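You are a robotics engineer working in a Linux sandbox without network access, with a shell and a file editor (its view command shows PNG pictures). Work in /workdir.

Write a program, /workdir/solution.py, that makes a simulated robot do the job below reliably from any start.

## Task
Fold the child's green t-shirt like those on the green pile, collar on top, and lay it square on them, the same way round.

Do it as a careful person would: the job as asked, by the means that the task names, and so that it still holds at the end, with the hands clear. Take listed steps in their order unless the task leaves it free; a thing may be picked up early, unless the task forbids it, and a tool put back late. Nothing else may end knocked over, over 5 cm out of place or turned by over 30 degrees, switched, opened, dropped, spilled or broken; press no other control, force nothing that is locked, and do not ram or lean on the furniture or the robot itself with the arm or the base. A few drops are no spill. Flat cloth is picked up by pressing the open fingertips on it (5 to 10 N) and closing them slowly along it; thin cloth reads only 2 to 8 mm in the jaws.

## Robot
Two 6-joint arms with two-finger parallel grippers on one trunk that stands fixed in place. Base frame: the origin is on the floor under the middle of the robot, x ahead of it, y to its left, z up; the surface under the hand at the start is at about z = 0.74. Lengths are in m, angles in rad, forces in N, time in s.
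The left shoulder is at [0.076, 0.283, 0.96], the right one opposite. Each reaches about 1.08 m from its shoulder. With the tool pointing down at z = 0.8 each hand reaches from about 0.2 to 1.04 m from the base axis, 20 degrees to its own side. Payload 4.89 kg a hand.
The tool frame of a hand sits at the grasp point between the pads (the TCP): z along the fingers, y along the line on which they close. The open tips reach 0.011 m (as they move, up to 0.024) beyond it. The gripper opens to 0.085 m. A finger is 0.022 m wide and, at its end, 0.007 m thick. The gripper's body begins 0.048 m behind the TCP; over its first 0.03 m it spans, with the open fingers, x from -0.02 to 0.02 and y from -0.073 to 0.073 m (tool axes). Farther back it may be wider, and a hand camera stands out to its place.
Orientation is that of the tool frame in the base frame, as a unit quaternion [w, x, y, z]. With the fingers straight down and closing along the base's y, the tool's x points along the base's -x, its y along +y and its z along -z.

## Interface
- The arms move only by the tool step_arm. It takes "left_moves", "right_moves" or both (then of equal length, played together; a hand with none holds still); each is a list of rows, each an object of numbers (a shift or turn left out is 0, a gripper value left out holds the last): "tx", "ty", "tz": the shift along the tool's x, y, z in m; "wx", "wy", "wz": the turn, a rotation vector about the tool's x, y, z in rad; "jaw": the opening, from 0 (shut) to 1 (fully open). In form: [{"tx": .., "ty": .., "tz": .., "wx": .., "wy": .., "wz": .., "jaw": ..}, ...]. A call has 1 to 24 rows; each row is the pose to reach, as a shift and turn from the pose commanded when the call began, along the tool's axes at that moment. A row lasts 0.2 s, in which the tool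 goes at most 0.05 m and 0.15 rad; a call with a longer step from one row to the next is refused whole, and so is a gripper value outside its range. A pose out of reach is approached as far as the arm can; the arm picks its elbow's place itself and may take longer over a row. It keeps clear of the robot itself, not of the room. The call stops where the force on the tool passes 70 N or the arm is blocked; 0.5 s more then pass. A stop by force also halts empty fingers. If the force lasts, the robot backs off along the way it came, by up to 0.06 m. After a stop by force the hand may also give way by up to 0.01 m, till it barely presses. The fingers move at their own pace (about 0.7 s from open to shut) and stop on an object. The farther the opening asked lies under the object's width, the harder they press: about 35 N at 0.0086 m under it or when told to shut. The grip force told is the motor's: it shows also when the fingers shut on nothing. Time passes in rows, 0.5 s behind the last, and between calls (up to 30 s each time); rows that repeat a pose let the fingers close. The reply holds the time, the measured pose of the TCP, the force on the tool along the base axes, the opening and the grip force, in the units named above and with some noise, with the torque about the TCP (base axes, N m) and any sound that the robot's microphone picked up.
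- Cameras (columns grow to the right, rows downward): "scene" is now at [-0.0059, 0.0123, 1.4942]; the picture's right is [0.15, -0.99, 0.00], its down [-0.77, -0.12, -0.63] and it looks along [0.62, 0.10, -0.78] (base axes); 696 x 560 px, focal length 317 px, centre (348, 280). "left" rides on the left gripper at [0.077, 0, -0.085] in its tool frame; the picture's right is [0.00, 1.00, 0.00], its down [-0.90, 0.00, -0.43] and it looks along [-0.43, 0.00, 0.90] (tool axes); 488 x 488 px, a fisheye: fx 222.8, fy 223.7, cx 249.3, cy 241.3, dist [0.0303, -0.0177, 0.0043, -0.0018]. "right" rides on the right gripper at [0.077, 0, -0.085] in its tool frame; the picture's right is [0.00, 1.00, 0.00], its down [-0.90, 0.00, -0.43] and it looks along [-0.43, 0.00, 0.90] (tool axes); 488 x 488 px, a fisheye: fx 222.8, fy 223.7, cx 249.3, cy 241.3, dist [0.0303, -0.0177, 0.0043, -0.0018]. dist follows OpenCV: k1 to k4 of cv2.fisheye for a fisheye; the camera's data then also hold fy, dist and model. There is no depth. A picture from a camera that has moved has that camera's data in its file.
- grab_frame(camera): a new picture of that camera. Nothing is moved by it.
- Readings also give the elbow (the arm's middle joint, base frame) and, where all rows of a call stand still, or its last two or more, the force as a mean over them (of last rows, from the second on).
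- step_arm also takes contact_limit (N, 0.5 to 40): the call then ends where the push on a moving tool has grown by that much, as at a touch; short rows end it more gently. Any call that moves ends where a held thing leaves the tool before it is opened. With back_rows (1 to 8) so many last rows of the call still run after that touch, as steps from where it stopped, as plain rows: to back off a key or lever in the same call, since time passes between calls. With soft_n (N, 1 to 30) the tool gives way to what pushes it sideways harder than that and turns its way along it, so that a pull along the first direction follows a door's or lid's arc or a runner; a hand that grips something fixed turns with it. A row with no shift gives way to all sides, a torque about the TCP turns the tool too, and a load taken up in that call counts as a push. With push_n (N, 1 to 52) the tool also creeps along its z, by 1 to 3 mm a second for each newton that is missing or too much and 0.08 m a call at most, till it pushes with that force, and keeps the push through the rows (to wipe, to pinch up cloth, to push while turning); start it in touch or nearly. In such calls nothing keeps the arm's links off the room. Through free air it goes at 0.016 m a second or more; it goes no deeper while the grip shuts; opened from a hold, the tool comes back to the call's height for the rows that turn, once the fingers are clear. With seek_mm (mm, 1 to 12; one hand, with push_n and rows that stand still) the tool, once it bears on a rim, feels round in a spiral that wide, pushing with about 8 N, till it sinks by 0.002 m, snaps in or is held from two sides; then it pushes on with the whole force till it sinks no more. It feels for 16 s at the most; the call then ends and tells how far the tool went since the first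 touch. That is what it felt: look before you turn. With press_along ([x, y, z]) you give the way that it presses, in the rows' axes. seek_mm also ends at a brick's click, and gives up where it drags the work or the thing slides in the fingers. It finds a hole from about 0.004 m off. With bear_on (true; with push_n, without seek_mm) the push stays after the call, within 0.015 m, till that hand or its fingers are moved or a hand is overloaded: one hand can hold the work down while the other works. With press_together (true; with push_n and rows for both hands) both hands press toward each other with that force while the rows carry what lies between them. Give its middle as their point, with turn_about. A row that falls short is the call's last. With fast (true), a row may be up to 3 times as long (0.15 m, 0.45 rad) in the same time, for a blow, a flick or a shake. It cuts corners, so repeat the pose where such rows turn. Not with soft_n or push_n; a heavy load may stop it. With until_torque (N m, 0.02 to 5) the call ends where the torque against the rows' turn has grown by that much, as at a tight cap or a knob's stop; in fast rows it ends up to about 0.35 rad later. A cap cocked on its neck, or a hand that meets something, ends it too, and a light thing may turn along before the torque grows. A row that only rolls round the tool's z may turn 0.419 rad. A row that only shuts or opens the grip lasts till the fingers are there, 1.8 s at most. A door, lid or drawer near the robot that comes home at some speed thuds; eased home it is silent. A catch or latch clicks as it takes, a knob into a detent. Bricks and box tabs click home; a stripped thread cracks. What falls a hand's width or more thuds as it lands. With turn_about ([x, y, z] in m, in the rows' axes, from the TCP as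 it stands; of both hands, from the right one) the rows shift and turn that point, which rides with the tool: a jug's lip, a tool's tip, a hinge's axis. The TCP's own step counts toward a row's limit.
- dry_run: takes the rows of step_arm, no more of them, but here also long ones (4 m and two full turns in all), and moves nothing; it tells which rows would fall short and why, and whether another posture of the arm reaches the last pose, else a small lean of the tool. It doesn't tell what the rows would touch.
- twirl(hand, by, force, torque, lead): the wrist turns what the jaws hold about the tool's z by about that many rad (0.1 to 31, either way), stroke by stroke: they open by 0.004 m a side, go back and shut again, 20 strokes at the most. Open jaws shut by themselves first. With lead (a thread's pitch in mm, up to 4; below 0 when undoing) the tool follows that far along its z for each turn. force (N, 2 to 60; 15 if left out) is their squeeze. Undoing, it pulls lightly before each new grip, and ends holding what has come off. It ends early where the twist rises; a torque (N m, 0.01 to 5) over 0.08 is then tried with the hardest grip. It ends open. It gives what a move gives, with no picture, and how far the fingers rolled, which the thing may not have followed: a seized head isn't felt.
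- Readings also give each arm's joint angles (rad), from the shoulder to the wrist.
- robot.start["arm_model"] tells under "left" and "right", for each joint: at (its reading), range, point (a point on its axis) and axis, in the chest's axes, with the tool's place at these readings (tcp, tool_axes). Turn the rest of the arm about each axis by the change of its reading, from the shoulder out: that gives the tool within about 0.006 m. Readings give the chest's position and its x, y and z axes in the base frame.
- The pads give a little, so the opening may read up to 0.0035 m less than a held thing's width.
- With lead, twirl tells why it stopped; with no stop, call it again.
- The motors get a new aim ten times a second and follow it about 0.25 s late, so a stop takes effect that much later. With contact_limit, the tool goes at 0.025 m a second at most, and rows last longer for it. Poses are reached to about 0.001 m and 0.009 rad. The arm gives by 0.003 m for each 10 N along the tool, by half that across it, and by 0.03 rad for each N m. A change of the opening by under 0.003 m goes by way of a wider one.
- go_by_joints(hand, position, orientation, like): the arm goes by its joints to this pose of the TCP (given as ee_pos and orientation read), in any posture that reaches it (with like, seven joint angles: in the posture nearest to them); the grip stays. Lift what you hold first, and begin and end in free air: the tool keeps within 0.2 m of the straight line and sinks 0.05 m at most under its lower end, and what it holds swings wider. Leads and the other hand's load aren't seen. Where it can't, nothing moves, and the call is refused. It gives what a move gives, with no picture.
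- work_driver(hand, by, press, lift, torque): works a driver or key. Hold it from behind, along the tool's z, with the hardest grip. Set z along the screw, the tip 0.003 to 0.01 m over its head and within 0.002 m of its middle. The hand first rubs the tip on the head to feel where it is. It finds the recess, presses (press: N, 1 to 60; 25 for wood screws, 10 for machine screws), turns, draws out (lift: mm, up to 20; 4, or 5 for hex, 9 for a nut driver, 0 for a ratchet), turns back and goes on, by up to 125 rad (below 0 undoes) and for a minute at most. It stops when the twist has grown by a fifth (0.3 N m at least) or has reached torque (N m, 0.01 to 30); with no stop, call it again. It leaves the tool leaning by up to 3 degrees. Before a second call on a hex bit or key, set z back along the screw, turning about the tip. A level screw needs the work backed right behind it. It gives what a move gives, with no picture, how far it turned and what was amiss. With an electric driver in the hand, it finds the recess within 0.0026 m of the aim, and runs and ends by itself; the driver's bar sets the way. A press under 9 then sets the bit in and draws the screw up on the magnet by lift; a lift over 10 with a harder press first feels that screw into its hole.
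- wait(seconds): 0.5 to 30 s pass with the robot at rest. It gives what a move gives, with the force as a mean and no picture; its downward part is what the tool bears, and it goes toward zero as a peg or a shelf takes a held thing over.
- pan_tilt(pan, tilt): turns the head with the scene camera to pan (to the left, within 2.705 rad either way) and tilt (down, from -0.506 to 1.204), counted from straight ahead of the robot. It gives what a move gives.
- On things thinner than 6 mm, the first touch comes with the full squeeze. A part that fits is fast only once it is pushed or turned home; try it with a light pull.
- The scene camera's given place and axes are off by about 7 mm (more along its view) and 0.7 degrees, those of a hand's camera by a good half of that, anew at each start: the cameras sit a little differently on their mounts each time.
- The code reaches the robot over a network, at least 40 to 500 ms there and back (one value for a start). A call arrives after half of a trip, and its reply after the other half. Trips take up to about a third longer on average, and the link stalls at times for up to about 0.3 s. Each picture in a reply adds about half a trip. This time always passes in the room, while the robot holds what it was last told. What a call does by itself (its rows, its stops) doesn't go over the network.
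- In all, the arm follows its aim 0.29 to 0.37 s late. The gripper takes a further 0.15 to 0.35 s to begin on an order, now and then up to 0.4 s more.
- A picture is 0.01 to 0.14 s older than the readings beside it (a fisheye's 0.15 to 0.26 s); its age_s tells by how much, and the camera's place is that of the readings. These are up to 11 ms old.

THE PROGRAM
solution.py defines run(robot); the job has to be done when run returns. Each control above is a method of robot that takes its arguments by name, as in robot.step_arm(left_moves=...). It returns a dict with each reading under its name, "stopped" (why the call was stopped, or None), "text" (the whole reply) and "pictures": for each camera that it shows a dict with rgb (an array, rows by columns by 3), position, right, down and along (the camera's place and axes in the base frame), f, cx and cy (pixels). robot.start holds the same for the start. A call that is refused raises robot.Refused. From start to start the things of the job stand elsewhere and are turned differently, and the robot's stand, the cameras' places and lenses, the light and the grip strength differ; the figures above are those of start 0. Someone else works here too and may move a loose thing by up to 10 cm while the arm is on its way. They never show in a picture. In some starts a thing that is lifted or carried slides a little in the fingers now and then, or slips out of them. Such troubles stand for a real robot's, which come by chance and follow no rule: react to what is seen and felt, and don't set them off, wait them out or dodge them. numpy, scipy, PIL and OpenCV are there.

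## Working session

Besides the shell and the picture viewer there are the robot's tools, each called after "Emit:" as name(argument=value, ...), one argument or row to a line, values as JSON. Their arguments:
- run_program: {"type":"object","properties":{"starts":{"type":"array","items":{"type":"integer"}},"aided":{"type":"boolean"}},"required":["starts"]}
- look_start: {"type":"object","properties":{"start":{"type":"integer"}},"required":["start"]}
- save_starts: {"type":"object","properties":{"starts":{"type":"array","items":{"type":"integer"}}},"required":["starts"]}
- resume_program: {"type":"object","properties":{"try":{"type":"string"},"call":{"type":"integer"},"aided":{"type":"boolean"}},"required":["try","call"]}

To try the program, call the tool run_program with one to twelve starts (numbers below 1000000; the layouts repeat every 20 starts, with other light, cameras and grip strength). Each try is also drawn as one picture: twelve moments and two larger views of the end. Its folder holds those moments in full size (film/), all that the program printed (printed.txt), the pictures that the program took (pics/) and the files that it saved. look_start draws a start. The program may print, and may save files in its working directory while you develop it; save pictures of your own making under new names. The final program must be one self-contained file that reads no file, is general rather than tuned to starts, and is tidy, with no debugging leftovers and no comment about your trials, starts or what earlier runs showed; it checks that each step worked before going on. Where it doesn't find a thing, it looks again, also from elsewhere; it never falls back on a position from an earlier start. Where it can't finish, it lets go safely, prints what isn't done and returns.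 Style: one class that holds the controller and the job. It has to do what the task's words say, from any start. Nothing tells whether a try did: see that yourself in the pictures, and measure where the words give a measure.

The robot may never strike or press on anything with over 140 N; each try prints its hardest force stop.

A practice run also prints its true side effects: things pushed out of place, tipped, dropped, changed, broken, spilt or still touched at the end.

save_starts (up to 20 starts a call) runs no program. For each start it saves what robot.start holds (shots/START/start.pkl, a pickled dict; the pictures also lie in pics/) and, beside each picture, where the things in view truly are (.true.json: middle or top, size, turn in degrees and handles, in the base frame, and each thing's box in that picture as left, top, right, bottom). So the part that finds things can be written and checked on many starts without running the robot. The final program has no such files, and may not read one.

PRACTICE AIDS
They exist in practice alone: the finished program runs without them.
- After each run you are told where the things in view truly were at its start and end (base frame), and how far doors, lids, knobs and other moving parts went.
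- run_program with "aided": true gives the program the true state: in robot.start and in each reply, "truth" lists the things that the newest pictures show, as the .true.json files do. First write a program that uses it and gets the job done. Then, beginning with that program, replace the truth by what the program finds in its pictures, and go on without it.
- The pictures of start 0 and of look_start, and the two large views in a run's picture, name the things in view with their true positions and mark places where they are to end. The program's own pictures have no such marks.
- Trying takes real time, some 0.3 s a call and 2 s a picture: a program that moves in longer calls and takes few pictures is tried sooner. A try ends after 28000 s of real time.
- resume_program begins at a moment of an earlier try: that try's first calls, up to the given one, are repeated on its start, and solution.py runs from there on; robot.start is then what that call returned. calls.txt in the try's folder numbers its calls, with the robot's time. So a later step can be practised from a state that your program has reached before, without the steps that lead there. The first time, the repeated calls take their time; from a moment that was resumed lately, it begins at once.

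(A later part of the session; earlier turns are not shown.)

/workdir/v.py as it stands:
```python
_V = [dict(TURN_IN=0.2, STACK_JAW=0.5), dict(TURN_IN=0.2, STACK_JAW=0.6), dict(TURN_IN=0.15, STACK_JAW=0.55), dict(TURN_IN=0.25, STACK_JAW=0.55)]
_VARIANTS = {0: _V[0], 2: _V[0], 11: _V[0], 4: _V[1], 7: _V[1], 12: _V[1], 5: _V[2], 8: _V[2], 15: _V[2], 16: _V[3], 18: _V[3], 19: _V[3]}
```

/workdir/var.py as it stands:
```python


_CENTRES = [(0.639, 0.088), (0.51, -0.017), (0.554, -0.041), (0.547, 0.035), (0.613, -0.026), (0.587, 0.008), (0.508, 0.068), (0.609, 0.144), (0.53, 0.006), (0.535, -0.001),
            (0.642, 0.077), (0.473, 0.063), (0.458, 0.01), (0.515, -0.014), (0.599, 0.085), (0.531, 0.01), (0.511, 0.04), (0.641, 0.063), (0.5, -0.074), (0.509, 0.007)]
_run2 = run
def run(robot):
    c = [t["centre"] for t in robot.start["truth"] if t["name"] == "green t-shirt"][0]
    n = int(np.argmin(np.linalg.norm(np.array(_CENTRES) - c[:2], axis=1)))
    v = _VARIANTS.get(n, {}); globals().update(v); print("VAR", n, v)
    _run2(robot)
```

View /tmp/a.png

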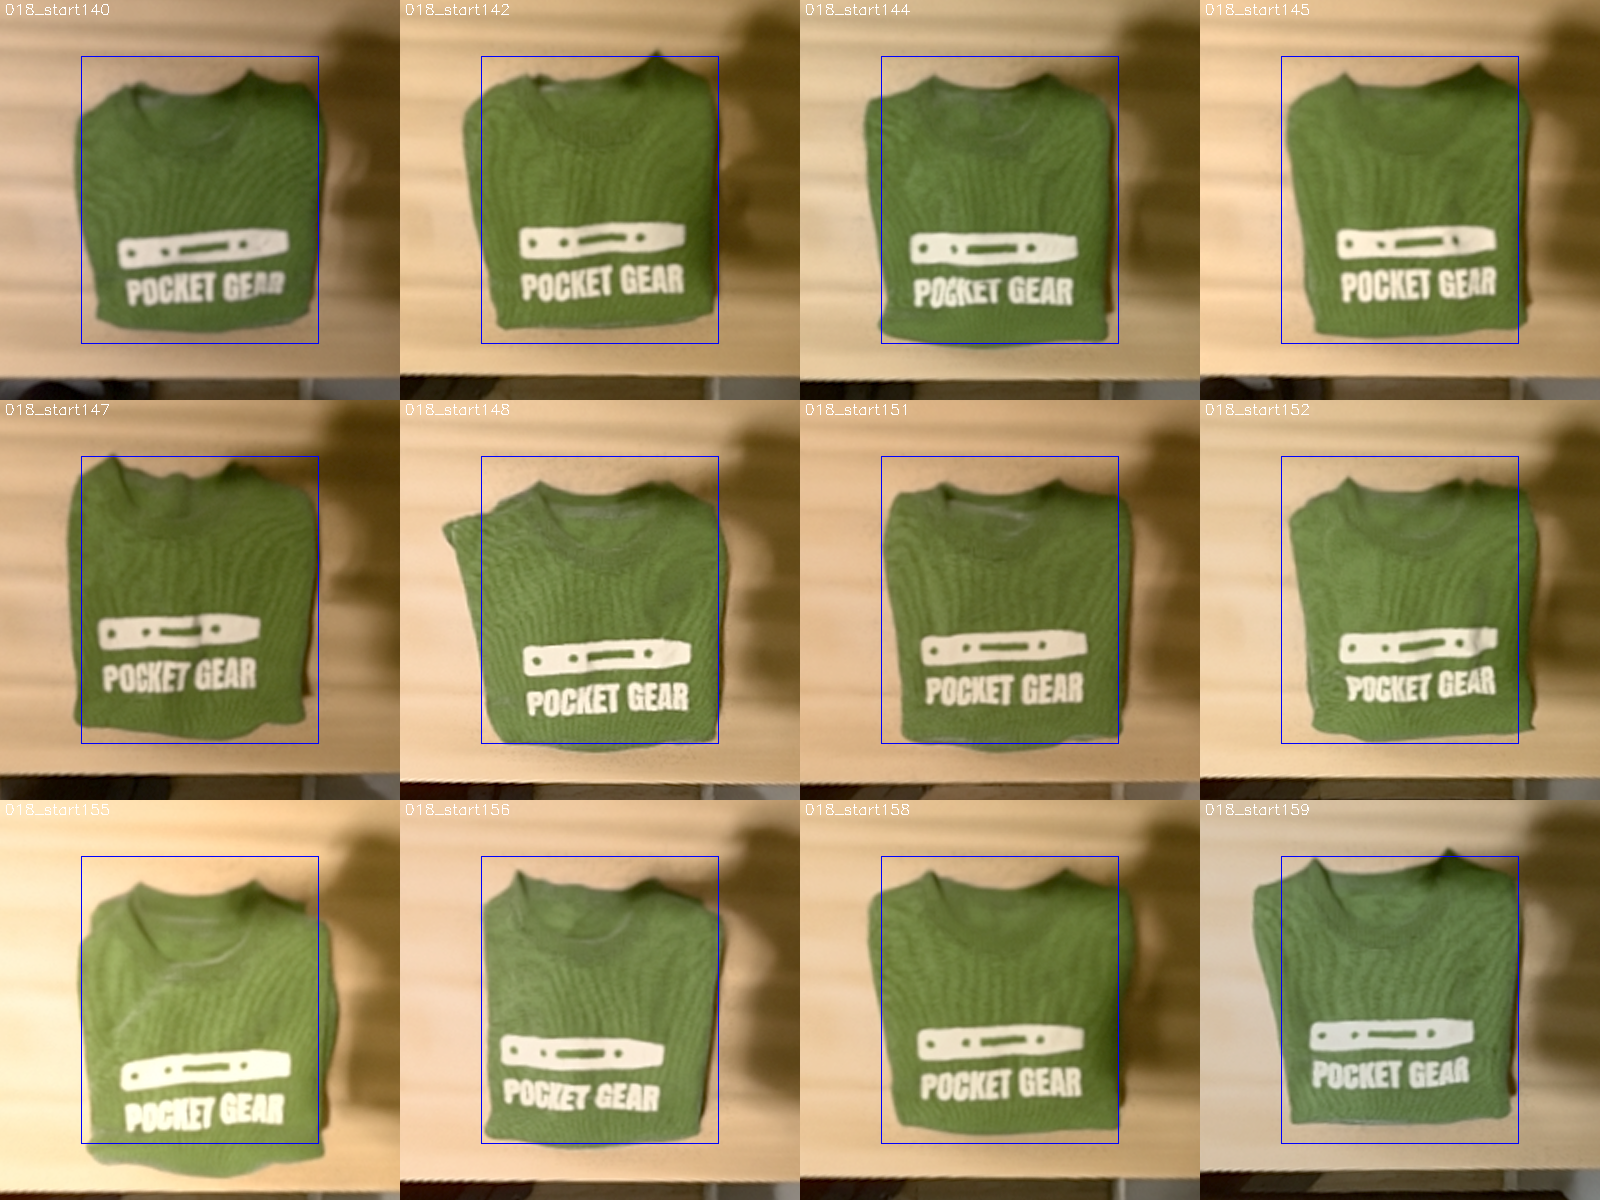

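```bash
cd /workdir && wc -l main.py dev.py var.py v.py && cat main.py
```

```text
  579 main.py
   47 dev.py
   10 var.py
    2 v.py
  638 total
"""Fold a T-shirt that lies face up and lay it on the pile of folded ones.

Both hands pinch the shirt along a fold line, lift it until the cloth on either side hangs,
and lay it down so that one part ends beneath the other. That tucks each side under, and
then the lower half, which is laid straight onto the pile.

A place is (x, y, yaw) on the table. In the place of a shirt, u runs toward the collar and
v to the left. The flat shirt's place is the middle of its hem, the pile's is its centre.
"""
import itertools

import cv2
import numpy as np
from scipy import ndimage, optimize
from scipy.spatial.transform import Rotation

HANDS = ("left", "right")
SIGN = {"left": 1, "right": -1}
UP = np.array([0.0, 0.0, 1.0])

TABLE = 0.74                    # height of the table top
TIP = 0.024                     # shut fingertips beyond the TCP
CAMERA = np.array([0.077, 0.0, -0.085])     # hand camera in the tool frame
BODY = 0.17                     # bulk of a gripper behind its fingertips
SHOULDER_CLEAR = 0.335          # least x at which that bulk passes the other arm's shoulder
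PINCH_JAW = 0.5                 # opening from which cloth is pinched
GATHER = 0.02                   # cloth that each finger sweeps up in a pinch
PRESS = 7.0                     # push of the fingertips in a pinch
HELD = 0.0018                   # least opening with cloth in the jaws
ROLL = 0.008                    # a laid fold's edge lies so far inside its pinch line
FOLD_ALLOWANCE = 0.003
HALF_ALLOWANCE = 0.0
GRIP_INSET = 0.025
TURN_IN = 0.2
STACK_JAW = 0.5

CELL = 0.002                    # grid of the top views
TABLE_GRID = np.stack(np.meshgrid(np.arange(0.1, 1.1, CELL), np.arange(-0.9, 0.7, CELL),
                                  indexing="ij"), -1)
SHIRT_GRID = np.stack(np.meshgrid(np.arange(-0.2, 0.65, CELL),
                                  np.arange(-200, 201) * CELL, indexing="ij"), -1)


class ShirtFolder:
    """The controller and the job. A step that cannot be done raises RuntimeError."""

    def __init__(self, robot):
        self.robot = robot
        self.state = robot.start
        self.shirt = None       # place of the shirt
        self.outline = None     # the flat shirt on SHIRT_GRID
        self.motif = None       # its print on SHIRT_GRID
        self.tucked = set()     # sides (+1 left, -1 right) that are folded under
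        self.pile = None        # place of the pile
        self.pile_size = None   # its length and width
        self.pile_top = None    # height of its top
        self.pile_shape = None  # its green part on SHIRT_GRID

    # ---------------------------------------------------------------- geometry

    @staticmethod
    def to_table(place, points):
        c, s = np.cos(place[2]), np.sin(place[2])
        return np.asarray(points) @ np.array([[c, s], [-s, c]]) + place[:2]

    @staticmethod
    def to_place(place, points):
        c, s = np.cos(place[2]), np.sin(place[2])
        return (np.asarray(points) - place[:2]) @ np.array([[c, -s], [s, c]])

    def spot(self, place, u, v, z):
        return np.append(self.to_table(place, (u, v)), z)

    @staticmethod
    def sample(image, grid, points):
        """Values of an image that lies on a grid, at these points; 0 outside it."""
        index = np.moveaxis((points - grid[0, 0]) / CELL, -1, 0)
        return ndimage.map_coordinates(np.asarray(image, np.float32), index, order=1)

    @staticmethod
    def depth_in(mask):
        """Distance from the edge of a mask, positive inside."""
        return CELL * (ndimage.distance_transform_edt(mask) - ndimage.distance_transform_edt(~mask))

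    @staticmethod
    def pointing(yaw, pitch=0.0, splay=0.0, turn=0.0):
        """Fingers down and closing across the heading yaw + turn.

        Pitch leans the wrist along the heading yaw, splay leans it to the left of that.
        """
        return (Rotation.from_euler("ZYX", [yaw, pitch, -splay])
                * Rotation.from_euler("z", turn) * Rotation.from_euler("y", np.pi))

    # ------------------------------------------------------------------ motion

    def pose(self, hand):
        w, x, y, z = self.state[hand + "_orientation"]
        return np.array(self.state[hand + "_ee_pos"]), Rotation.from_quat([x, y, z, w])

    def rows(self, paths, jaws=None):
        """Poses in the base frame as the rows of one call."""
        moves = {}
        for hand, poses in paths.items():
            origin, axes = self.pose(hand)
            moves[hand + "_moves"] = rows = []
            for i, (position, rotation) in enumerate(poses):
                values = (*axes.inv().apply(position - origin), *(axes.inv() * rotation).as_rotvec())
                rows.append(dict(zip(("tx", "ty", "tz", "wx", "wy", "wz"), map(float, values))))
                if jaws is not None:
                    rows[-1]["jaw"] = float(jaws[i])
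        return moves

    def in_reach(self, paths):
        return "every row is in reach" in self.robot.dry_run(**self.rows(paths))["text"]

    def move(self, paths, step=0.045, jaw=None, **options):
        """Take the hands through their poses together. Tells whether they got to the end."""
        last = {hand: self.pose(hand) for hand in paths}
        fine = {hand: [] for hand in paths}
        for goals in zip(*paths.values()):
            legs = {hand: (goal[0] - last[hand][0], (last[hand][1].inv() * goal[1]).as_rotvec())
                    for hand, goal in zip(paths, goals)}
            count = max(max(np.linalg.norm(shift) / step, np.linalg.norm(turn) / 0.13)
                        for shift, turn in legs.values())
            for part in np.linspace(0, 1, int(count) + 2)[1:]:
                for hand, (shift, turn) in legs.items():
                    fine[hand].append((last[hand][0] + part * shift,
                                       last[hand][1] * Rotation.from_rotvec(part * turn)))
            last = dict(zip(paths, goals))
        total = len(next(iter(fine.values())))
        for chunk in np.array_split(np.arange(total), -(-total // 23)):
            settled = [*chunk, chunk[-1]]
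            part = {hand: [poses[i] for i in settled] for hand, poses in fine.items()}
            jaws = None if jaw is None else [jaw] * len(settled)
            self.state = self.robot.step_arm(**self.rows(part, jaws), **options)
            if self.state["stopped"] or any(
                    np.linalg.norm(self.pose(hand)[0] - poses[-1][0]) > 0.012
                    for hand, poses in part.items()):
                return False
        return True

    def drawn_back(self, distance):
        poses = {hand: self.pose(hand) for hand in HANDS}
        return {hand: [(position - distance * rotation.apply(UP), rotation)]
                for hand, (position, rotation) in poses.items()}

    def holding(self):
        return [hand for hand in HANDS if HELD < self.state[hand + "_width"] < 0.018]

    def let_go(self):
        """Open just enough to free the cloth, and rise clear of it."""
        self.move(self.drawn_back(0.003), jaw=0.3)
        if not self.move(self.drawn_back(0.1), step=0.03):
            for hand in HANDS[::-1]:
                position, rotation = self.pose(hand)
                self.move({hand: [(position + (0.06, 0, 0.08), rotation)]}, step=0.03)

    # ------------------------------------------------------------------ vision

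    def picture(self, camera):
        return self.robot.grab_frame(camera=camera)["pictures"][camera]

    @staticmethod
    def top_view(picture, height=TABLE + 0.002):
        """A picture laid on a level plane: masks of green cloth, other bright things, all seen."""
        rays = np.dstack([TABLE_GRID, np.full(TABLE_GRID.shape[:2], height)]) - picture["position"]
        x, y, z = (rays @ np.asarray(picture[axis]) for axis in ("right", "down", "along"))
        if picture.get("model") == "fisheye":
            radius = np.hypot(x, y) + 1e-9
            angle = np.minimum(np.arctan2(radius, z), 1.3)
            bent = angle * np.polyval([*picture["dist"][::-1], 1.0], angle ** 2)
            x, y = x * bent / radius, y * bent / radius
            fingers = y > 0.1 + 0.7 * np.maximum(np.abs(x) - 0.5, 0)
            seen = (angle < 1.1) & ~fingers
        else:
            seen = z > 0.05
            x, y = x / np.maximum(z, 0.05), y / np.maximum(z, 0.05)
        column = picture["cx"] + picture["f"] * x
        row = picture["cy"] + picture.get("fy", picture["f"]) * y
        rgb = cv2.GaussianBlur(np.asarray(picture["rgb"], np.float32), (0, 0), 0.7)
        seen &= (column > 1) & (column < rgb.shape[1] - 2) & (row > 1) & (row < rgb.shape[0] - 2)
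        rgb = cv2.remap(rgb, column.astype(np.float32), row.astype(np.float32), cv2.INTER_LINEAR)
        level = rgb[..., 1] + 1.0
        red, blue = rgb[..., 0] / level, rgb[..., 2] / level
        wood = seen & (red > 1.05) & (blue < 0.8) & (level > 60)
        wood_red = np.median(red[wood]) if wood.any() else 1.2
        wood_level = np.median(level[wood]) if wood.any() else 150.0
        cloth = seen & (red < 0.84 * wood_red) & (blue < 0.72) & (level > 12)
        cloth = ndimage.binary_opening(cloth, np.ones((2, 2)))
        other = seen & ~cloth & (level > 0.25 * wood_level)
        return {"cloth": cloth, "other": other, "seen": seen, "eye": np.asarray(picture["position"])}

    @staticmethod
    def pieces(cloth):
        """The separate pieces of cloth, largest first; those that barely touch are parted."""
        solid = ndimage.binary_fill_holes(ndimage.binary_closing(cloth, iterations=2))
        cores, count = ndimage.label(ndimage.distance_transform_edt(solid) * CELL > 0.03)
        if not count:
            return []
        distance, nearest = ndimage.distance_transform_edt(cores == 0, return_indices=True)
        owner = cores[tuple(nearest)] * (solid & (distance * CELL < 0.075))
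        found = []
        for label in range(1, count + 1):
            parts, _ = ndimage.label(owner == label)
            found.append(parts == parts[cores == label][0])
        return sorted(found, key=np.sum, reverse=True)

    def piece_near(self, view, centre):
        found = [(np.linalg.norm(TABLE_GRID[piece].mean(0) - centre), i, piece)
                 for i, piece in enumerate(self.pieces(view["cloth"]))]
        return min(found)[2] if found and min(found)[0] < 0.2 else None

    @staticmethod
    def print_on(view, piece):
        """The print on a piece of cloth, or None."""
        motif = ndimage.binary_erosion(piece, iterations=3) & ~view["cloth"]
        groups, count = ndimage.label(ndimage.binary_dilation(motif, iterations=4))
        if not count:
            return None
        motif &= groups == 1 + np.argmax(ndimage.sum(motif, groups, range(1, count + 1)))
        return motif if motif.sum() * CELL ** 2 > 0.001 else None

    @staticmethod
    def wholly_seen(view, piece):
        return view["seen"][ndimage.binary_dilation(piece, iterations=3)].all()

    def spot_things(self, pictures):
        """Rough centres of the shirt and of the pile, or None."""
        views = [self.top_view(picture) for picture in pictures]
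        found = self.pieces(np.any([view["cloth"] for view in views], axis=0))
        white = np.any([view["other"] for view in views], axis=0)
        printed = [piece for piece in found
                   if (white & ndimage.binary_erosion(piece, iterations=10)).sum() * CELL ** 2 > 5e-4]
        if len(printed) < 2 or printed[0].sum() * CELL ** 2 < 0.1:
            return None
        return [TABLE_GRID[piece].mean(0) for piece in printed[:2]]

    def search(self):
        """Rough centres of the shirt and of the pile, looking from elsewhere if need be."""
        found = self.spot_things(self.state["pictures"].values())
        for pan, spread in ((0.0, 0.3), (-0.4, 0.5), (0.4, 0.15)):
            if found:
                break
            self.move({hand: [(np.array([0.55, SIGN[hand] * spread, 1.15]), self.pointing(0))]
                       for hand in HANDS}, jaw=1)
            self.state = self.robot.pan_tilt(pan=pan, tilt=0.95)
            found = self.spot_things([self.picture(camera) for camera in ("scene", *HANDS)])
        if not found:
            raise RuntimeError("the flat shirt and the pile were not both found")
        return found

    def look_over(self, targets):
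        """Put the hands' cameras over these points of the table."""
        for tilt in (0.0, 0.25, 0.5, -0.25):
            paths = {}
            for hand, (centre, distance) in targets.items():
                rotation = self.pointing(0, pitch=-tilt)
                eye = np.append(centre, TABLE) - rotation.apply(UP) * distance
                paths[hand] = [(eye - rotation.apply(CAMERA), rotation)]
            if self.in_reach(paths) and self.move(paths, jaw=1):
                return
        raise RuntimeError("no pose was found from which to look")

    def learn_shirt(self, view, centre):
        """Take place, outline and print from a view of the flat shirt."""
        piece = self.piece_near(view, centre)
        motif = None if piece is None else self.print_on(view, piece)
        if motif is None or not self.wholly_seen(view, piece):
            return False
        points = TABLE_GRID[piece][::7]
        middle = points.mean(0)

        def lopsided(yaw):
            place = np.append(middle, yaw)
            mirrored = self.to_table(place, self.to_place(place, points) * (1, -1))
            return 1 - self.sample(piece, TABLE_GRID, mirrored).mean()

        toward = TABLE_GRID[motif].mean(0) - middle
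        yaw = min(np.arctan2(toward[1], toward[0]) + np.arange(-0.4, 0.4, 0.004), key=lopsided)
        if lopsided(yaw) > 0.04:
            return False
        place = np.append(middle, yaw)
        u, v = self.to_place(place, TABLE_GRID[piece]).T
        self.shirt = np.append(self.to_table(place, (u[np.abs(v) < 0.03].min(), 0)), yaw)
        cells = self.to_table(self.shirt, SHIRT_GRID)
        outline = self.sample(piece, TABLE_GRID, cells)
        self.outline = outline + outline[:, ::-1] > 1
        self.motif = self.sample(motif, TABLE_GRID, cells) > 0.5
        return True

    def measure_pile(self, pictures, centre):
        """Take the pile's height from the parallax of its print, then its place and size."""
        height = TABLE + 0.04
        for _ in range(2):
            views = [self.top_view(picture, height) for picture in pictures]
            found = [self.piece_near(view, centre) for view in views]
            if any(piece is None or not self.wholly_seen(view, piece)
                   for view, piece in zip(views, found)):
                return False
            motifs = [self.print_on(view, piece) for view, piece in zip(views, found)]
            if any(motif is None for motif in motifs):
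                return False
            base, points = views[1]["eye"][:2] - views[0]["eye"][:2], TABLE_GRID[motifs[0]]
            target = ndimage.gaussian_filter(motifs[1].astype(np.float32), 1.0)
            parts = np.arange(-0.4, 0.3, 0.003)
            match = self.sample(target, TABLE_GRID, points + parts[:, None, None] * base).mean(1)
            part = parts[match.argmax()]
            height += (views[0]["eye"][2] - height) * part / (part - 1)
            if match.max() < 0.5 or not 0.005 < height - TABLE < 0.15:
                return False
        piece, middle = found[0] & found[1], TABLE_GRID[motifs[0] | motifs[1]].mean(0)
        toward = TABLE_GRID[piece].mean(0) - middle
        _, _, angle = cv2.minAreaRect(TABLE_GRID[motifs[0] | motifs[1]].astype(np.float32))
        yaw = max(np.radians(angle) + np.pi / 2 * np.arange(-3, 3),
                  key=lambda a: toward @ (np.cos(a), np.sin(a)) - 1e-6 * abs(a))
        local = self.to_place(np.append(middle, yaw), TABLE_GRID[piece])
        low, high = np.percentile(local, (0.1, 99.9), axis=0)
        self.pile = np.append(self.to_table(np.append(middle, yaw), (low + high) / 2), yaw)
        self.pile_size, self.pile_top = high - low + 2 * CELL, height
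        self.pile_shape = self.sample(piece & views[0]["cloth"], TABLE_GRID,
                                      self.to_table(self.pile, SHIRT_GRID)) > 0.5
        return True

    def fit(self, views, shape, guess, where=True):
        """The place near the guess at which a shape on SHIRT_GRID best covers the green."""
        green = np.mean([view["cloth"] * 1.0 - view["other"] for view in views], axis=0) * where
        depth = self.depth_in(shape)
        band = np.abs(depth) < 0.012
        pivot = SHIRT_GRID[shape].mean(0)
        points, signs = SHIRT_GRID[band] - pivot, np.sign(depth[band])
        start = np.append(self.to_table(guess, pivot), guess[2])

        rough = ndimage.gaussian_filter(green, 2.5)
        shifts = np.mgrid[-0.13:0.131:0.01, -0.13:0.131:0.01].reshape(2, -1).T
        every = max(1, len(points) // 600)
        best = (-np.inf, start)
        for turn in np.arange(-0.45, 0.46, 0.05):
            laid = self.to_table(start + (0, 0, turn), points[::every])
            scores = self.sample(rough, TABLE_GRID, laid + shifts[:, None]) @ signs[::every]
            if scores.max() > best[0]:
                best = (scores.max(), start + (*shifts[scores.argmax()], turn))

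        fine = ndimage.gaussian_filter(green, 1.0).astype(np.float32)
        place = optimize.minimize(
            lambda at: -self.sample(fine, TABLE_GRID, self.to_table(at, points)) @ signs / len(signs),
            best[1], method="Nelder-Mead",
            options={"initial_simplex": best[1] + np.vstack([np.zeros(3), np.diag([0.005, 0.005, 0.03])]),
                     "xatol": 3e-4, "fatol": 1e-4}).x
        return np.append(self.to_table(place, -pivot), place[2])

    def fold_line(self):
        """How far from the shirt's middle its sides are pinched."""
        return self.pile_size[1] / 2 + FOLD_ALLOWANCE

    def shape(self, tucked):
        """The shirt from above with these sides folded under, on SHIRT_GRID."""
        shape = self.outline.copy()
        for side in tucked:
            shape &= side * SHIRT_GRID[..., 1] < self.fold_line() - ROLL
        return shape

    def top_edge(self, v):
        """Distance from the hem to the top edge of the flat shirt."""
        return SHIRT_GRID[..., 0][self.outline & (np.abs(SHIRT_GRID[..., 1] - v) < CELL)].max()

    def misfit(self, piece, shape, place):
        """Area by which a piece of cloth and a shape at this place clearly differ."""
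        lying = self.sample(piece, TABLE_GRID, self.to_table(place, SHIRT_GRID)) > 0.5
        depth = self.depth_in(shape)
        return ((lying & (depth < -0.015)) | (~lying & (depth > 0.015))).sum() * CELL ** 2

    def shirt_centre(self):
        return self.to_table(self.shirt, SHIRT_GRID[self.outline].mean(0))

    def first_look(self):
        """Learn the flat shirt and the pile from above."""
        shirt, pile = self.search()
        for _ in range(4):
            self.look_over({"left": (shirt, 0.46), "right": (pile + (0, 0.1), 0.38)})
            view, first = self.top_view(self.picture("left")), self.picture("right")
            self.look_over({"right": (pile - (0, 0.02), 0.38)})
            if (self.learn_shirt(view, shirt)
                    and self.measure_pile([first, self.picture("right")], pile)):
                return
            self.state["pictures"] = {camera: self.picture(camera) for camera in ("scene", *HANDS)}
            shirt, pile = self.search()
        raise RuntimeError("the flat shirt and the pile could not be made out")

    def survey(self):
        """Find where the shirt lies and which sides are under. Tells whether it lies neatly."""
        centre = self.shirt_centre()
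        for _ in range(3):
            self.look_over({"left": (centre, 0.46), "right": (self.pile[:2], 0.38)})
            view = self.top_view(self.picture("left"))
            piece = self.piece_near(view, centre)
            if piece is None:
                centre = self.search()[0]
            elif self.wholly_seen(view, piece):
                break
            else:
                centre = TABLE_GRID[piece].mean(0)
        else:
            raise RuntimeError("the shirt is not in view")
        guess = self.shirt + (*(TABLE_GRID[piece].mean(0) - self.shirt_centre()), 0)
        readings = []
        for tucked in ((), (1,), (-1,), (1, -1)):
            shape = self.shape(tucked)
            place = self.fit([view], shape & ~self.motif, guess)
            readings.append((self.misfit(piece, shape, place), tucked, place))
        fault, tucked, self.shirt = min(readings, key=lambda reading: reading[0])
        self.tucked = set(tucked)
        self.pile = self.fit([self.top_view(self.picture("right"), self.pile_top)],
                             self.pile_shape, self.pile)
        return fault < 0.001

    def shirt_still_there(self):
        """Whether the hands, down on the shirt, see it where it was surveyed."""
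        depth = self.depth_in(self.shape(self.tucked))
        plain = self.depth_in(self.motif) < -0.03
        off_pile = np.any(np.abs(self.to_place(self.pile, TABLE_GRID)) > self.pile_size / 2 + 0.02, -1)
        fault = 0
        for hand in HANDS:
            view = self.top_view(self.picture(hand))
            eye = view["eye"]
            near = np.linalg.norm(TABLE_GRID - eye[:2], axis=-1) < 0.27
            added = TABLE_GRID[view["cloth"] & near & off_pile]
            hidden = [self.sample(depth + 1, SHIRT_GRID, self.to_place(
                self.shirt, eye[:2] + (added - eye[:2]) * (1 - rise / (eye[2] - TABLE)))) - 1
                for rise in (0, 0.012, 0.024)]
            fault += (np.max(hidden, axis=0) < -0.012).sum()
            gone = self.to_place(self.shirt, TABLE_GRID[view["other"] & near])
            fault += (self.sample(depth * plain, SHIRT_GRID, gone) > 0.015).sum()
        return fault * CELL ** 2 < 0.0006

    # --------------------------------------------------------------------- job

    def approach(self, grips):
        """The way down to the table at these points, with the hands so turned."""
        return {hand: [(point + height * UP, rotation) for height in (0.13, 0.03)]
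                for hand, (point, rotation) in grips.items()}

    def pinch(self, grips, sweep, jaw=PINCH_JAW):
        """Pinch up the cloth with both hands, which move by sweep as they shut."""
        if self.move(self.approach(grips), jaw=jaw):
            for _ in range(3):
                self.state = self.robot.step_arm(left_moves=[{}] * 5, right_moves=[{}] * 5, push_n=PRESS)
                if all(self.state[hand + "_force"][2] > 0.4 * PRESS for hand in HANDS):
                    break
            if self.shirt_still_there():
                parts = np.minimum(np.arange(1, 9) / 7, 1)
                paths = {hand: [(self.pose(hand)[0] + part * sweep, self.pose(hand)[1]) for part in parts]
                         for hand in HANDS}
                self.state = self.robot.step_arm(**self.rows(paths, jaw * (1 - parts)), push_n=PRESS)
                if len(self.holding()) == 2:
                    return True
        self.let_go()
        return False

    def tuck(self, side):
        """Fold one side under. The hands end where they pinched, so the rest is not dragged."""
        line = self.fold_line()
        swing = 2 * line - 0.023
        stations = ((0.045, 0.04), (0.55 * swing, 0.1), (swing, 0.15), (swing - 0.005, 0.13),
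                    (0.07, 0.038), (GATHER, 0.009))
        ends = (self.top_edge(line) - 0.028, 0.025)
        order = HANDS if self.to_table(self.shirt, (ends[0], side * 0.03))[1] > 0 else HANDS[::-1]
        for lean, hands in itertools.product((0.0, 0.2, 0.35), (order, order[::-1])):
            grips, paths, trial = {}, {}, {}
            for hand, u, pitch in zip(hands, ends, (-lean, 0.0)):
                rotation = self.pointing(self.shirt[2], pitch)
                u += TIP * np.sin(pitch)
                grips[hand] = (self.spot(self.shirt, u, side * line, TABLE), rotation)
                paths[hand] = [(self.spot(self.shirt, u, side * (line - inward), TABLE + TIP + rise), rotation)
                               for inward, rise in stations]
                spare = self.spot(self.shirt, 0.02 * (hand == hands[0]), 0, 0) - self.spot(self.shirt, 0, 0, 0)
                trial[hand] = [(position + spare, rotation)
                               for position, _ in self.approach(grips)[hand] + paths[hand]]
            if self.in_reach(trial):
                break
        else:
            raise RuntimeError("a side of the shirt is out of reach")
        sweep = self.spot(self.shirt, 0, -side * GATHER, 0) - self.spot(self.shirt, 0, 0, 0)
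        if self.pinch(grips, sweep):
            self.move(paths, step=0.025, jaw=0)
            self.let_go()

    def ridge(self, place, u, height, pitch=0.0, splays=None):
        """Poses of both hands on a fold across the shirt, with the fingertips at u and height."""
        poses = {}
        for hand, splay in zip(HANDS, splays or (2 * TURN_IN, 0.0)):
            rotation = self.pointing(place[2], pitch, splay, -SIGN[hand] * np.pi / 2)
            tip = self.spot(place, u, SIGN[hand] * (self.fold_line() - ROLL - GRIP_INSET), height)
            poses[hand] = (tip - TIP * rotation.apply(UP), rotation)
        return poses

    @staticmethod
    def chain(*stations):
        return {hand: [station[hand] for station in stations] for hand in HANDS}

    def plan_drape(self, hang):
        """Stations from hanging over the pile's far edge to lying at its near edge, or None.

        The hands lean as little as lets them go a little beyond both ends and rise again.
        """
        far, near = self.pile_size[0] / 2 - 0.002, 0.025 - self.pile_size[0] / 2
        way = [(far, hang + 0.045), *np.linspace((far, hang), (near + 0.025, 0.042), 4), (near, 0.022)]
        aside = self.pile - (0, 0.008, 0)
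        least = np.arcsin(np.clip((SHOULDER_CLEAR - self.spot(self.pile, near, 0, 0)[0]) / BODY, -1, 0.75))

        def stations(place, points, pitches, splay):
            return [self.ridge(place, u, self.pile_top + rise, pitch, (splay, 0.0))
                    for (u, rise), pitch in zip(points, pitches)]

        def feasible(points, pitches, splay):
            return self.in_reach(self.chain(*stations(aside, points, pitches, splay)))

        for splay in 2 * TURN_IN + np.array([0.0, 0.15, 0.3, 0.45]):
            first = next((pitch for pitch in (0.0, -0.25, -0.45, -0.6, -0.8)
                          if feasible([(far + 0.015, hang + 0.045)], [pitch], splay)), None)
            for last in () if first is None else (max(least, 0.0), max(least, -0.3), max(least, 0.0) + 0.2):
                pitches = [first, *np.linspace(first, last, 4), last]
                beyond = [(near - 0.008, 0.018), (near - 0.008 + 0.1 * np.sin(last), 0.018 + 0.1 * np.cos(last))]
                if feasible(way + beyond, pitches + [last] * 2, splay):
                    return stations(self.pile, way, pitches, splay)
        return None

    def pile_moved(self):
        """Look past the hanging shirt at the pile, and take its new place if it has one."""
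        views = [self.top_view(self.picture(hand), self.pile_top) for hand in HANDS]
        hands = self.to_place(self.pile, self.pose("left")[0][:2])[0]
        before = self.to_place(self.pile, TABLE_GRID)[..., 0] < hands - 0.06
        place = self.fit(views, self.pile_shape, self.pile, before)
        if np.linalg.norm(place[:2] - self.pile[:2]) < 0.012 and abs(place[2] - self.pile[2]) < 0.08:
            return False
        self.pile = place
        return True

    def stack(self):
        """Lift the narrow shirt across its middle and lay it on the pile, lower half beneath."""
        length = SHIRT_GRID[..., 0][self.outline].max()
        line = length - self.pile_size[0] - HALF_ALLOWANCE
        hang = line - 0.016
        grips = {hand: (position - TIP * UP, rotation)
                 for hand, (position, rotation) in self.ridge(self.shirt, line, TABLE, splays=(TURN_IN, TURN_IN)).items()}
        sweep = self.spot(self.shirt, 0.001, 0, 0) - self.spot(self.shirt, 0, 0, 0)
        if not self.pinch(grips, sweep, STACK_JAW):
            return False
        self.move(self.chain(self.ridge(self.shirt, line, self.pile_top + hang + 0.045)), step=0.03, jaw=0)
        for _ in range(3):
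            stations = self.plan_drape(hang)
            if stations is None:
                raise RuntimeError("the pile is out of reach")
            self.move(self.chain(stations[0]), step=0.03, jaw=0)
            if not self.pile_moved():
                break
        self.move(self.chain(*stations[1:-1]), step=0.02, jaw=0)
        self.move(self.chain(stations[-1]), step=0.02, jaw=0, contact_limit=3)
        self.let_go()
        return True

    def run(self):
        try:
            self.first_look()
            for attempt in range(8):
                if attempt and not self.survey():
                    raise RuntimeError("the shirt is rumpled")
                if len(self.tucked) < 2:
                    self.tuck(-1 if 1 in self.tucked else 1)
                elif self.stack():
                    break
            self.move({"left": [(np.array([0.5, 0.1, 1.05]), self.pointing(0))], "right": self.drawn_back(0.05)["right"]})
            self.look_over({"right": (self.pile[:2], 0.38)})
            self.picture("right")
        except (RuntimeError, self.robot.Refused) as trouble:
            print("Not done:", trouble)


def run(robot):
    ShirtFolder(robot).run()
```

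```bash
cd /workdir && cat dev.py var.py v.py fin.py && ls
```

```text
# ---- practice logging (not part of the final program)
import time as _time, builtins as _b
_log = open("log.txt", "w")
def print(*a, **k):
    k.pop("flush", None); _b.print(*a, file=_log, flush=True, **k)
    if a and str(a[0]).startswith(("Not", "VAR", "The ")): _b.print(*a)
np.set_printoptions(precision=4, suppress=True, linewidth=200)
class _Spy:
    def __init__(self, robot):
        self.r = robot; self.start = robot.start; self.Refused = robot.Refused; self.t0 = _time.time(); self.n = 0; self.last = {}
    def __getattr__(self, name):
        f = getattr(self.r, name)
        def call(**kw):
            s = f(**kw); self.n += 1
            ex = [l for l in s["text"].split("\n") if not l.startswith(("left_", "right_", "chest", "head", "time_s", "left joints", "right joints"))]
            if name == "dry_run":
                print("   #%d dry" % self.n, " / ".join(e[:110] for e in ex))
            elif name == "grab_frame":
                print("   #%d pic" % self.n, kw["camera"])
                for t in s.get("truth", []):
                    if t["name"] == "green t-shirt": d = (t["centre"], t["own_corners"], t["neck"], t["top_z"])
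                    elif t["name"].startswith("folded") and t["centre"][2] > 0.76: d = (t["centre"], t["yaw"])
                    else: continue
                    if self.last.get(t["name"]) != d: print("      truth", t["name"], *d)
                    self.last[t["name"]] = d
            else:
                print("   #%d %s t=%.1f real=%.0f" % (self.n, name[:4], s["time_s"], _time.time() - self.t0), s["stopped"] or "",
                      *["| %s %s Fz%.1f w%.4f g%.0f" % (h[0], np.round(s[h + "_ee_pos"], 3), s[h + "_force"][2], s[h + "_width"], s[h + "_grasp_force"]) for h in HANDS], ex or "", flush=True)
            return s
        return call
def _wrap(name):
    f = getattr(ShirtFolder, name)
    def g(self, *a, **k):
        if name in _STEPS: print(">>", name, [x for x in a if isinstance(x, (int, float, str))])
        r = f(self, *a, **k)
        print("<<", name, "->", r if isinstance(r, (bool, float, np.floating, np.bool_, type(None), np.ndarray)) and np.size(r) < 9 else "...",
              *(["shirt", self.shirt, self.tucked, "pile", self.pile, self.pile_size, self.pile_top] if name in _STEPS else []), flush=True)
        return r
    setattr(ShirtFolder, name, g)
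_STEPS = ("first_look", "survey", "tuck", "stack", "spread", "inspect")
for _n in _STEPS + ("misfit", "fit", "shirt_still_there", "pile_moved", "pinch", "learn_shirt", "measure_pile"):
    if hasattr(ShirtFolder, _n): _wrap(_n)
_run = run
def run(robot):
    _run(_Spy(robot))


_CENTRES = [(0.639, 0.088), (0.51, -0.017), (0.554, -0.041), (0.547, 0.035), (0.613, -0.026), (0.587, 0.008), (0.508, 0.068), (0.609, 0.144), (0.53, 0.006), (0.535, -0.001),
            (0.642, 0.077), (0.473, 0.063), (0.458, 0.01), (0.515, -0.014), (0.599, 0.085), (0.531, 0.01), (0.511, 0.04), (0.641, 0.063), (0.5, -0.074), (0.509, 0.007)]
_run2 = run
def run(robot):
    c = [t["centre"] for t in robot.start["truth"] if t["name"] == "green t-shirt"][0]
    n = int(np.argmin(np.linalg.norm(np.array(_CENTRES) - c[:2], axis=1)))
    v = _VARIANTS.get(n, {}); globals().update(v); print("VAR", n, v)
    _run2(robot)
_V = [dict(TURN_IN=0.2, STACK_JAW=0.5), dict(TURN_IN=0.2, STACK_JAW=0.6), dict(TURN_IN=0.15, STACK_JAW=0.55), dict(TURN_IN=0.25, STACK_JAW=0.55)]
_VARIANTS = {0: _V[0], 2: _V[0], 11: _V[0], 4: _V[1], 7: _V[1], 12: _V[1], 5: _V[2], 8: _V[2], 15: _V[2], 16: _V[3], 18: _V[3], 19: _V[3]}
# usage: fin.py out runprefix [index from the end]  - last right-hand picture of each try, laid flat around the true pile
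import sys, glob, re, json, geo, cv2, numpy as np
from PIL import Image
out = sys.argv[1]; ims = []
dirs = [d for p in sys.argv[2].split(',') for d in sorted(glob.glob(f'runs/{p}*'))]
for d in dirs:
    n = int(d.split('start')[1]) % 20
    t = json.load(open(f'shots/{n}/pics/000_scene.true.json')); t = t if isinstance(t, list) else t['things']
    c = [x['centre'] for x in t if x['name'].startswith('folded') and x['centre'][2] > 0.76][0]
    f = sorted(glob.glob(d + '/pics/*_right.png'))[-int(sys.argv[3]) if len(sys.argv) > 3 else -1]
    r = 0.0008; h = 0.16
    im = geo.top(geo.load(f), 0.795, c[0] - h, c[0] + h, c[1] - h, c[1] + h, r).copy()[:400, :400]
    im = (255 * (im / 255.) ** 0.75).astype('u1')
    cv2.rectangle(im, (int((h - 0.0945) / r), int((h - 0.1145) / r)), (int((h + 0.0945) / r), int((h + 0.1145) / r)), (0, 0, 255), 1)
    cv2.putText(im, d[5:], (4, 14), 0, 0.5, (255, 255, 255)); ims.append(im)
while len(ims) % 4: ims.append(np.zeros_like(ims[0]))
Image.fromarray(np.vstack([np.hstack(ims[i:i + 4]) for i in range(0, len(ims), 4)])).save(out)
base.py
dev.py
e1.py
e10.py
e2.py
e3.py
e4.py
e5.py
e6.py
e7.py
e8.py
e8b.py
e9.py
fin.py
geo.py
lib2.py
lib3.py
main.py
main_v1.py
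mont.py
pics
runs
shots
solution.py
start0
stats.py
tmpl.py
tpile.py
tv.py
tvis.py
v.py
var.py
```

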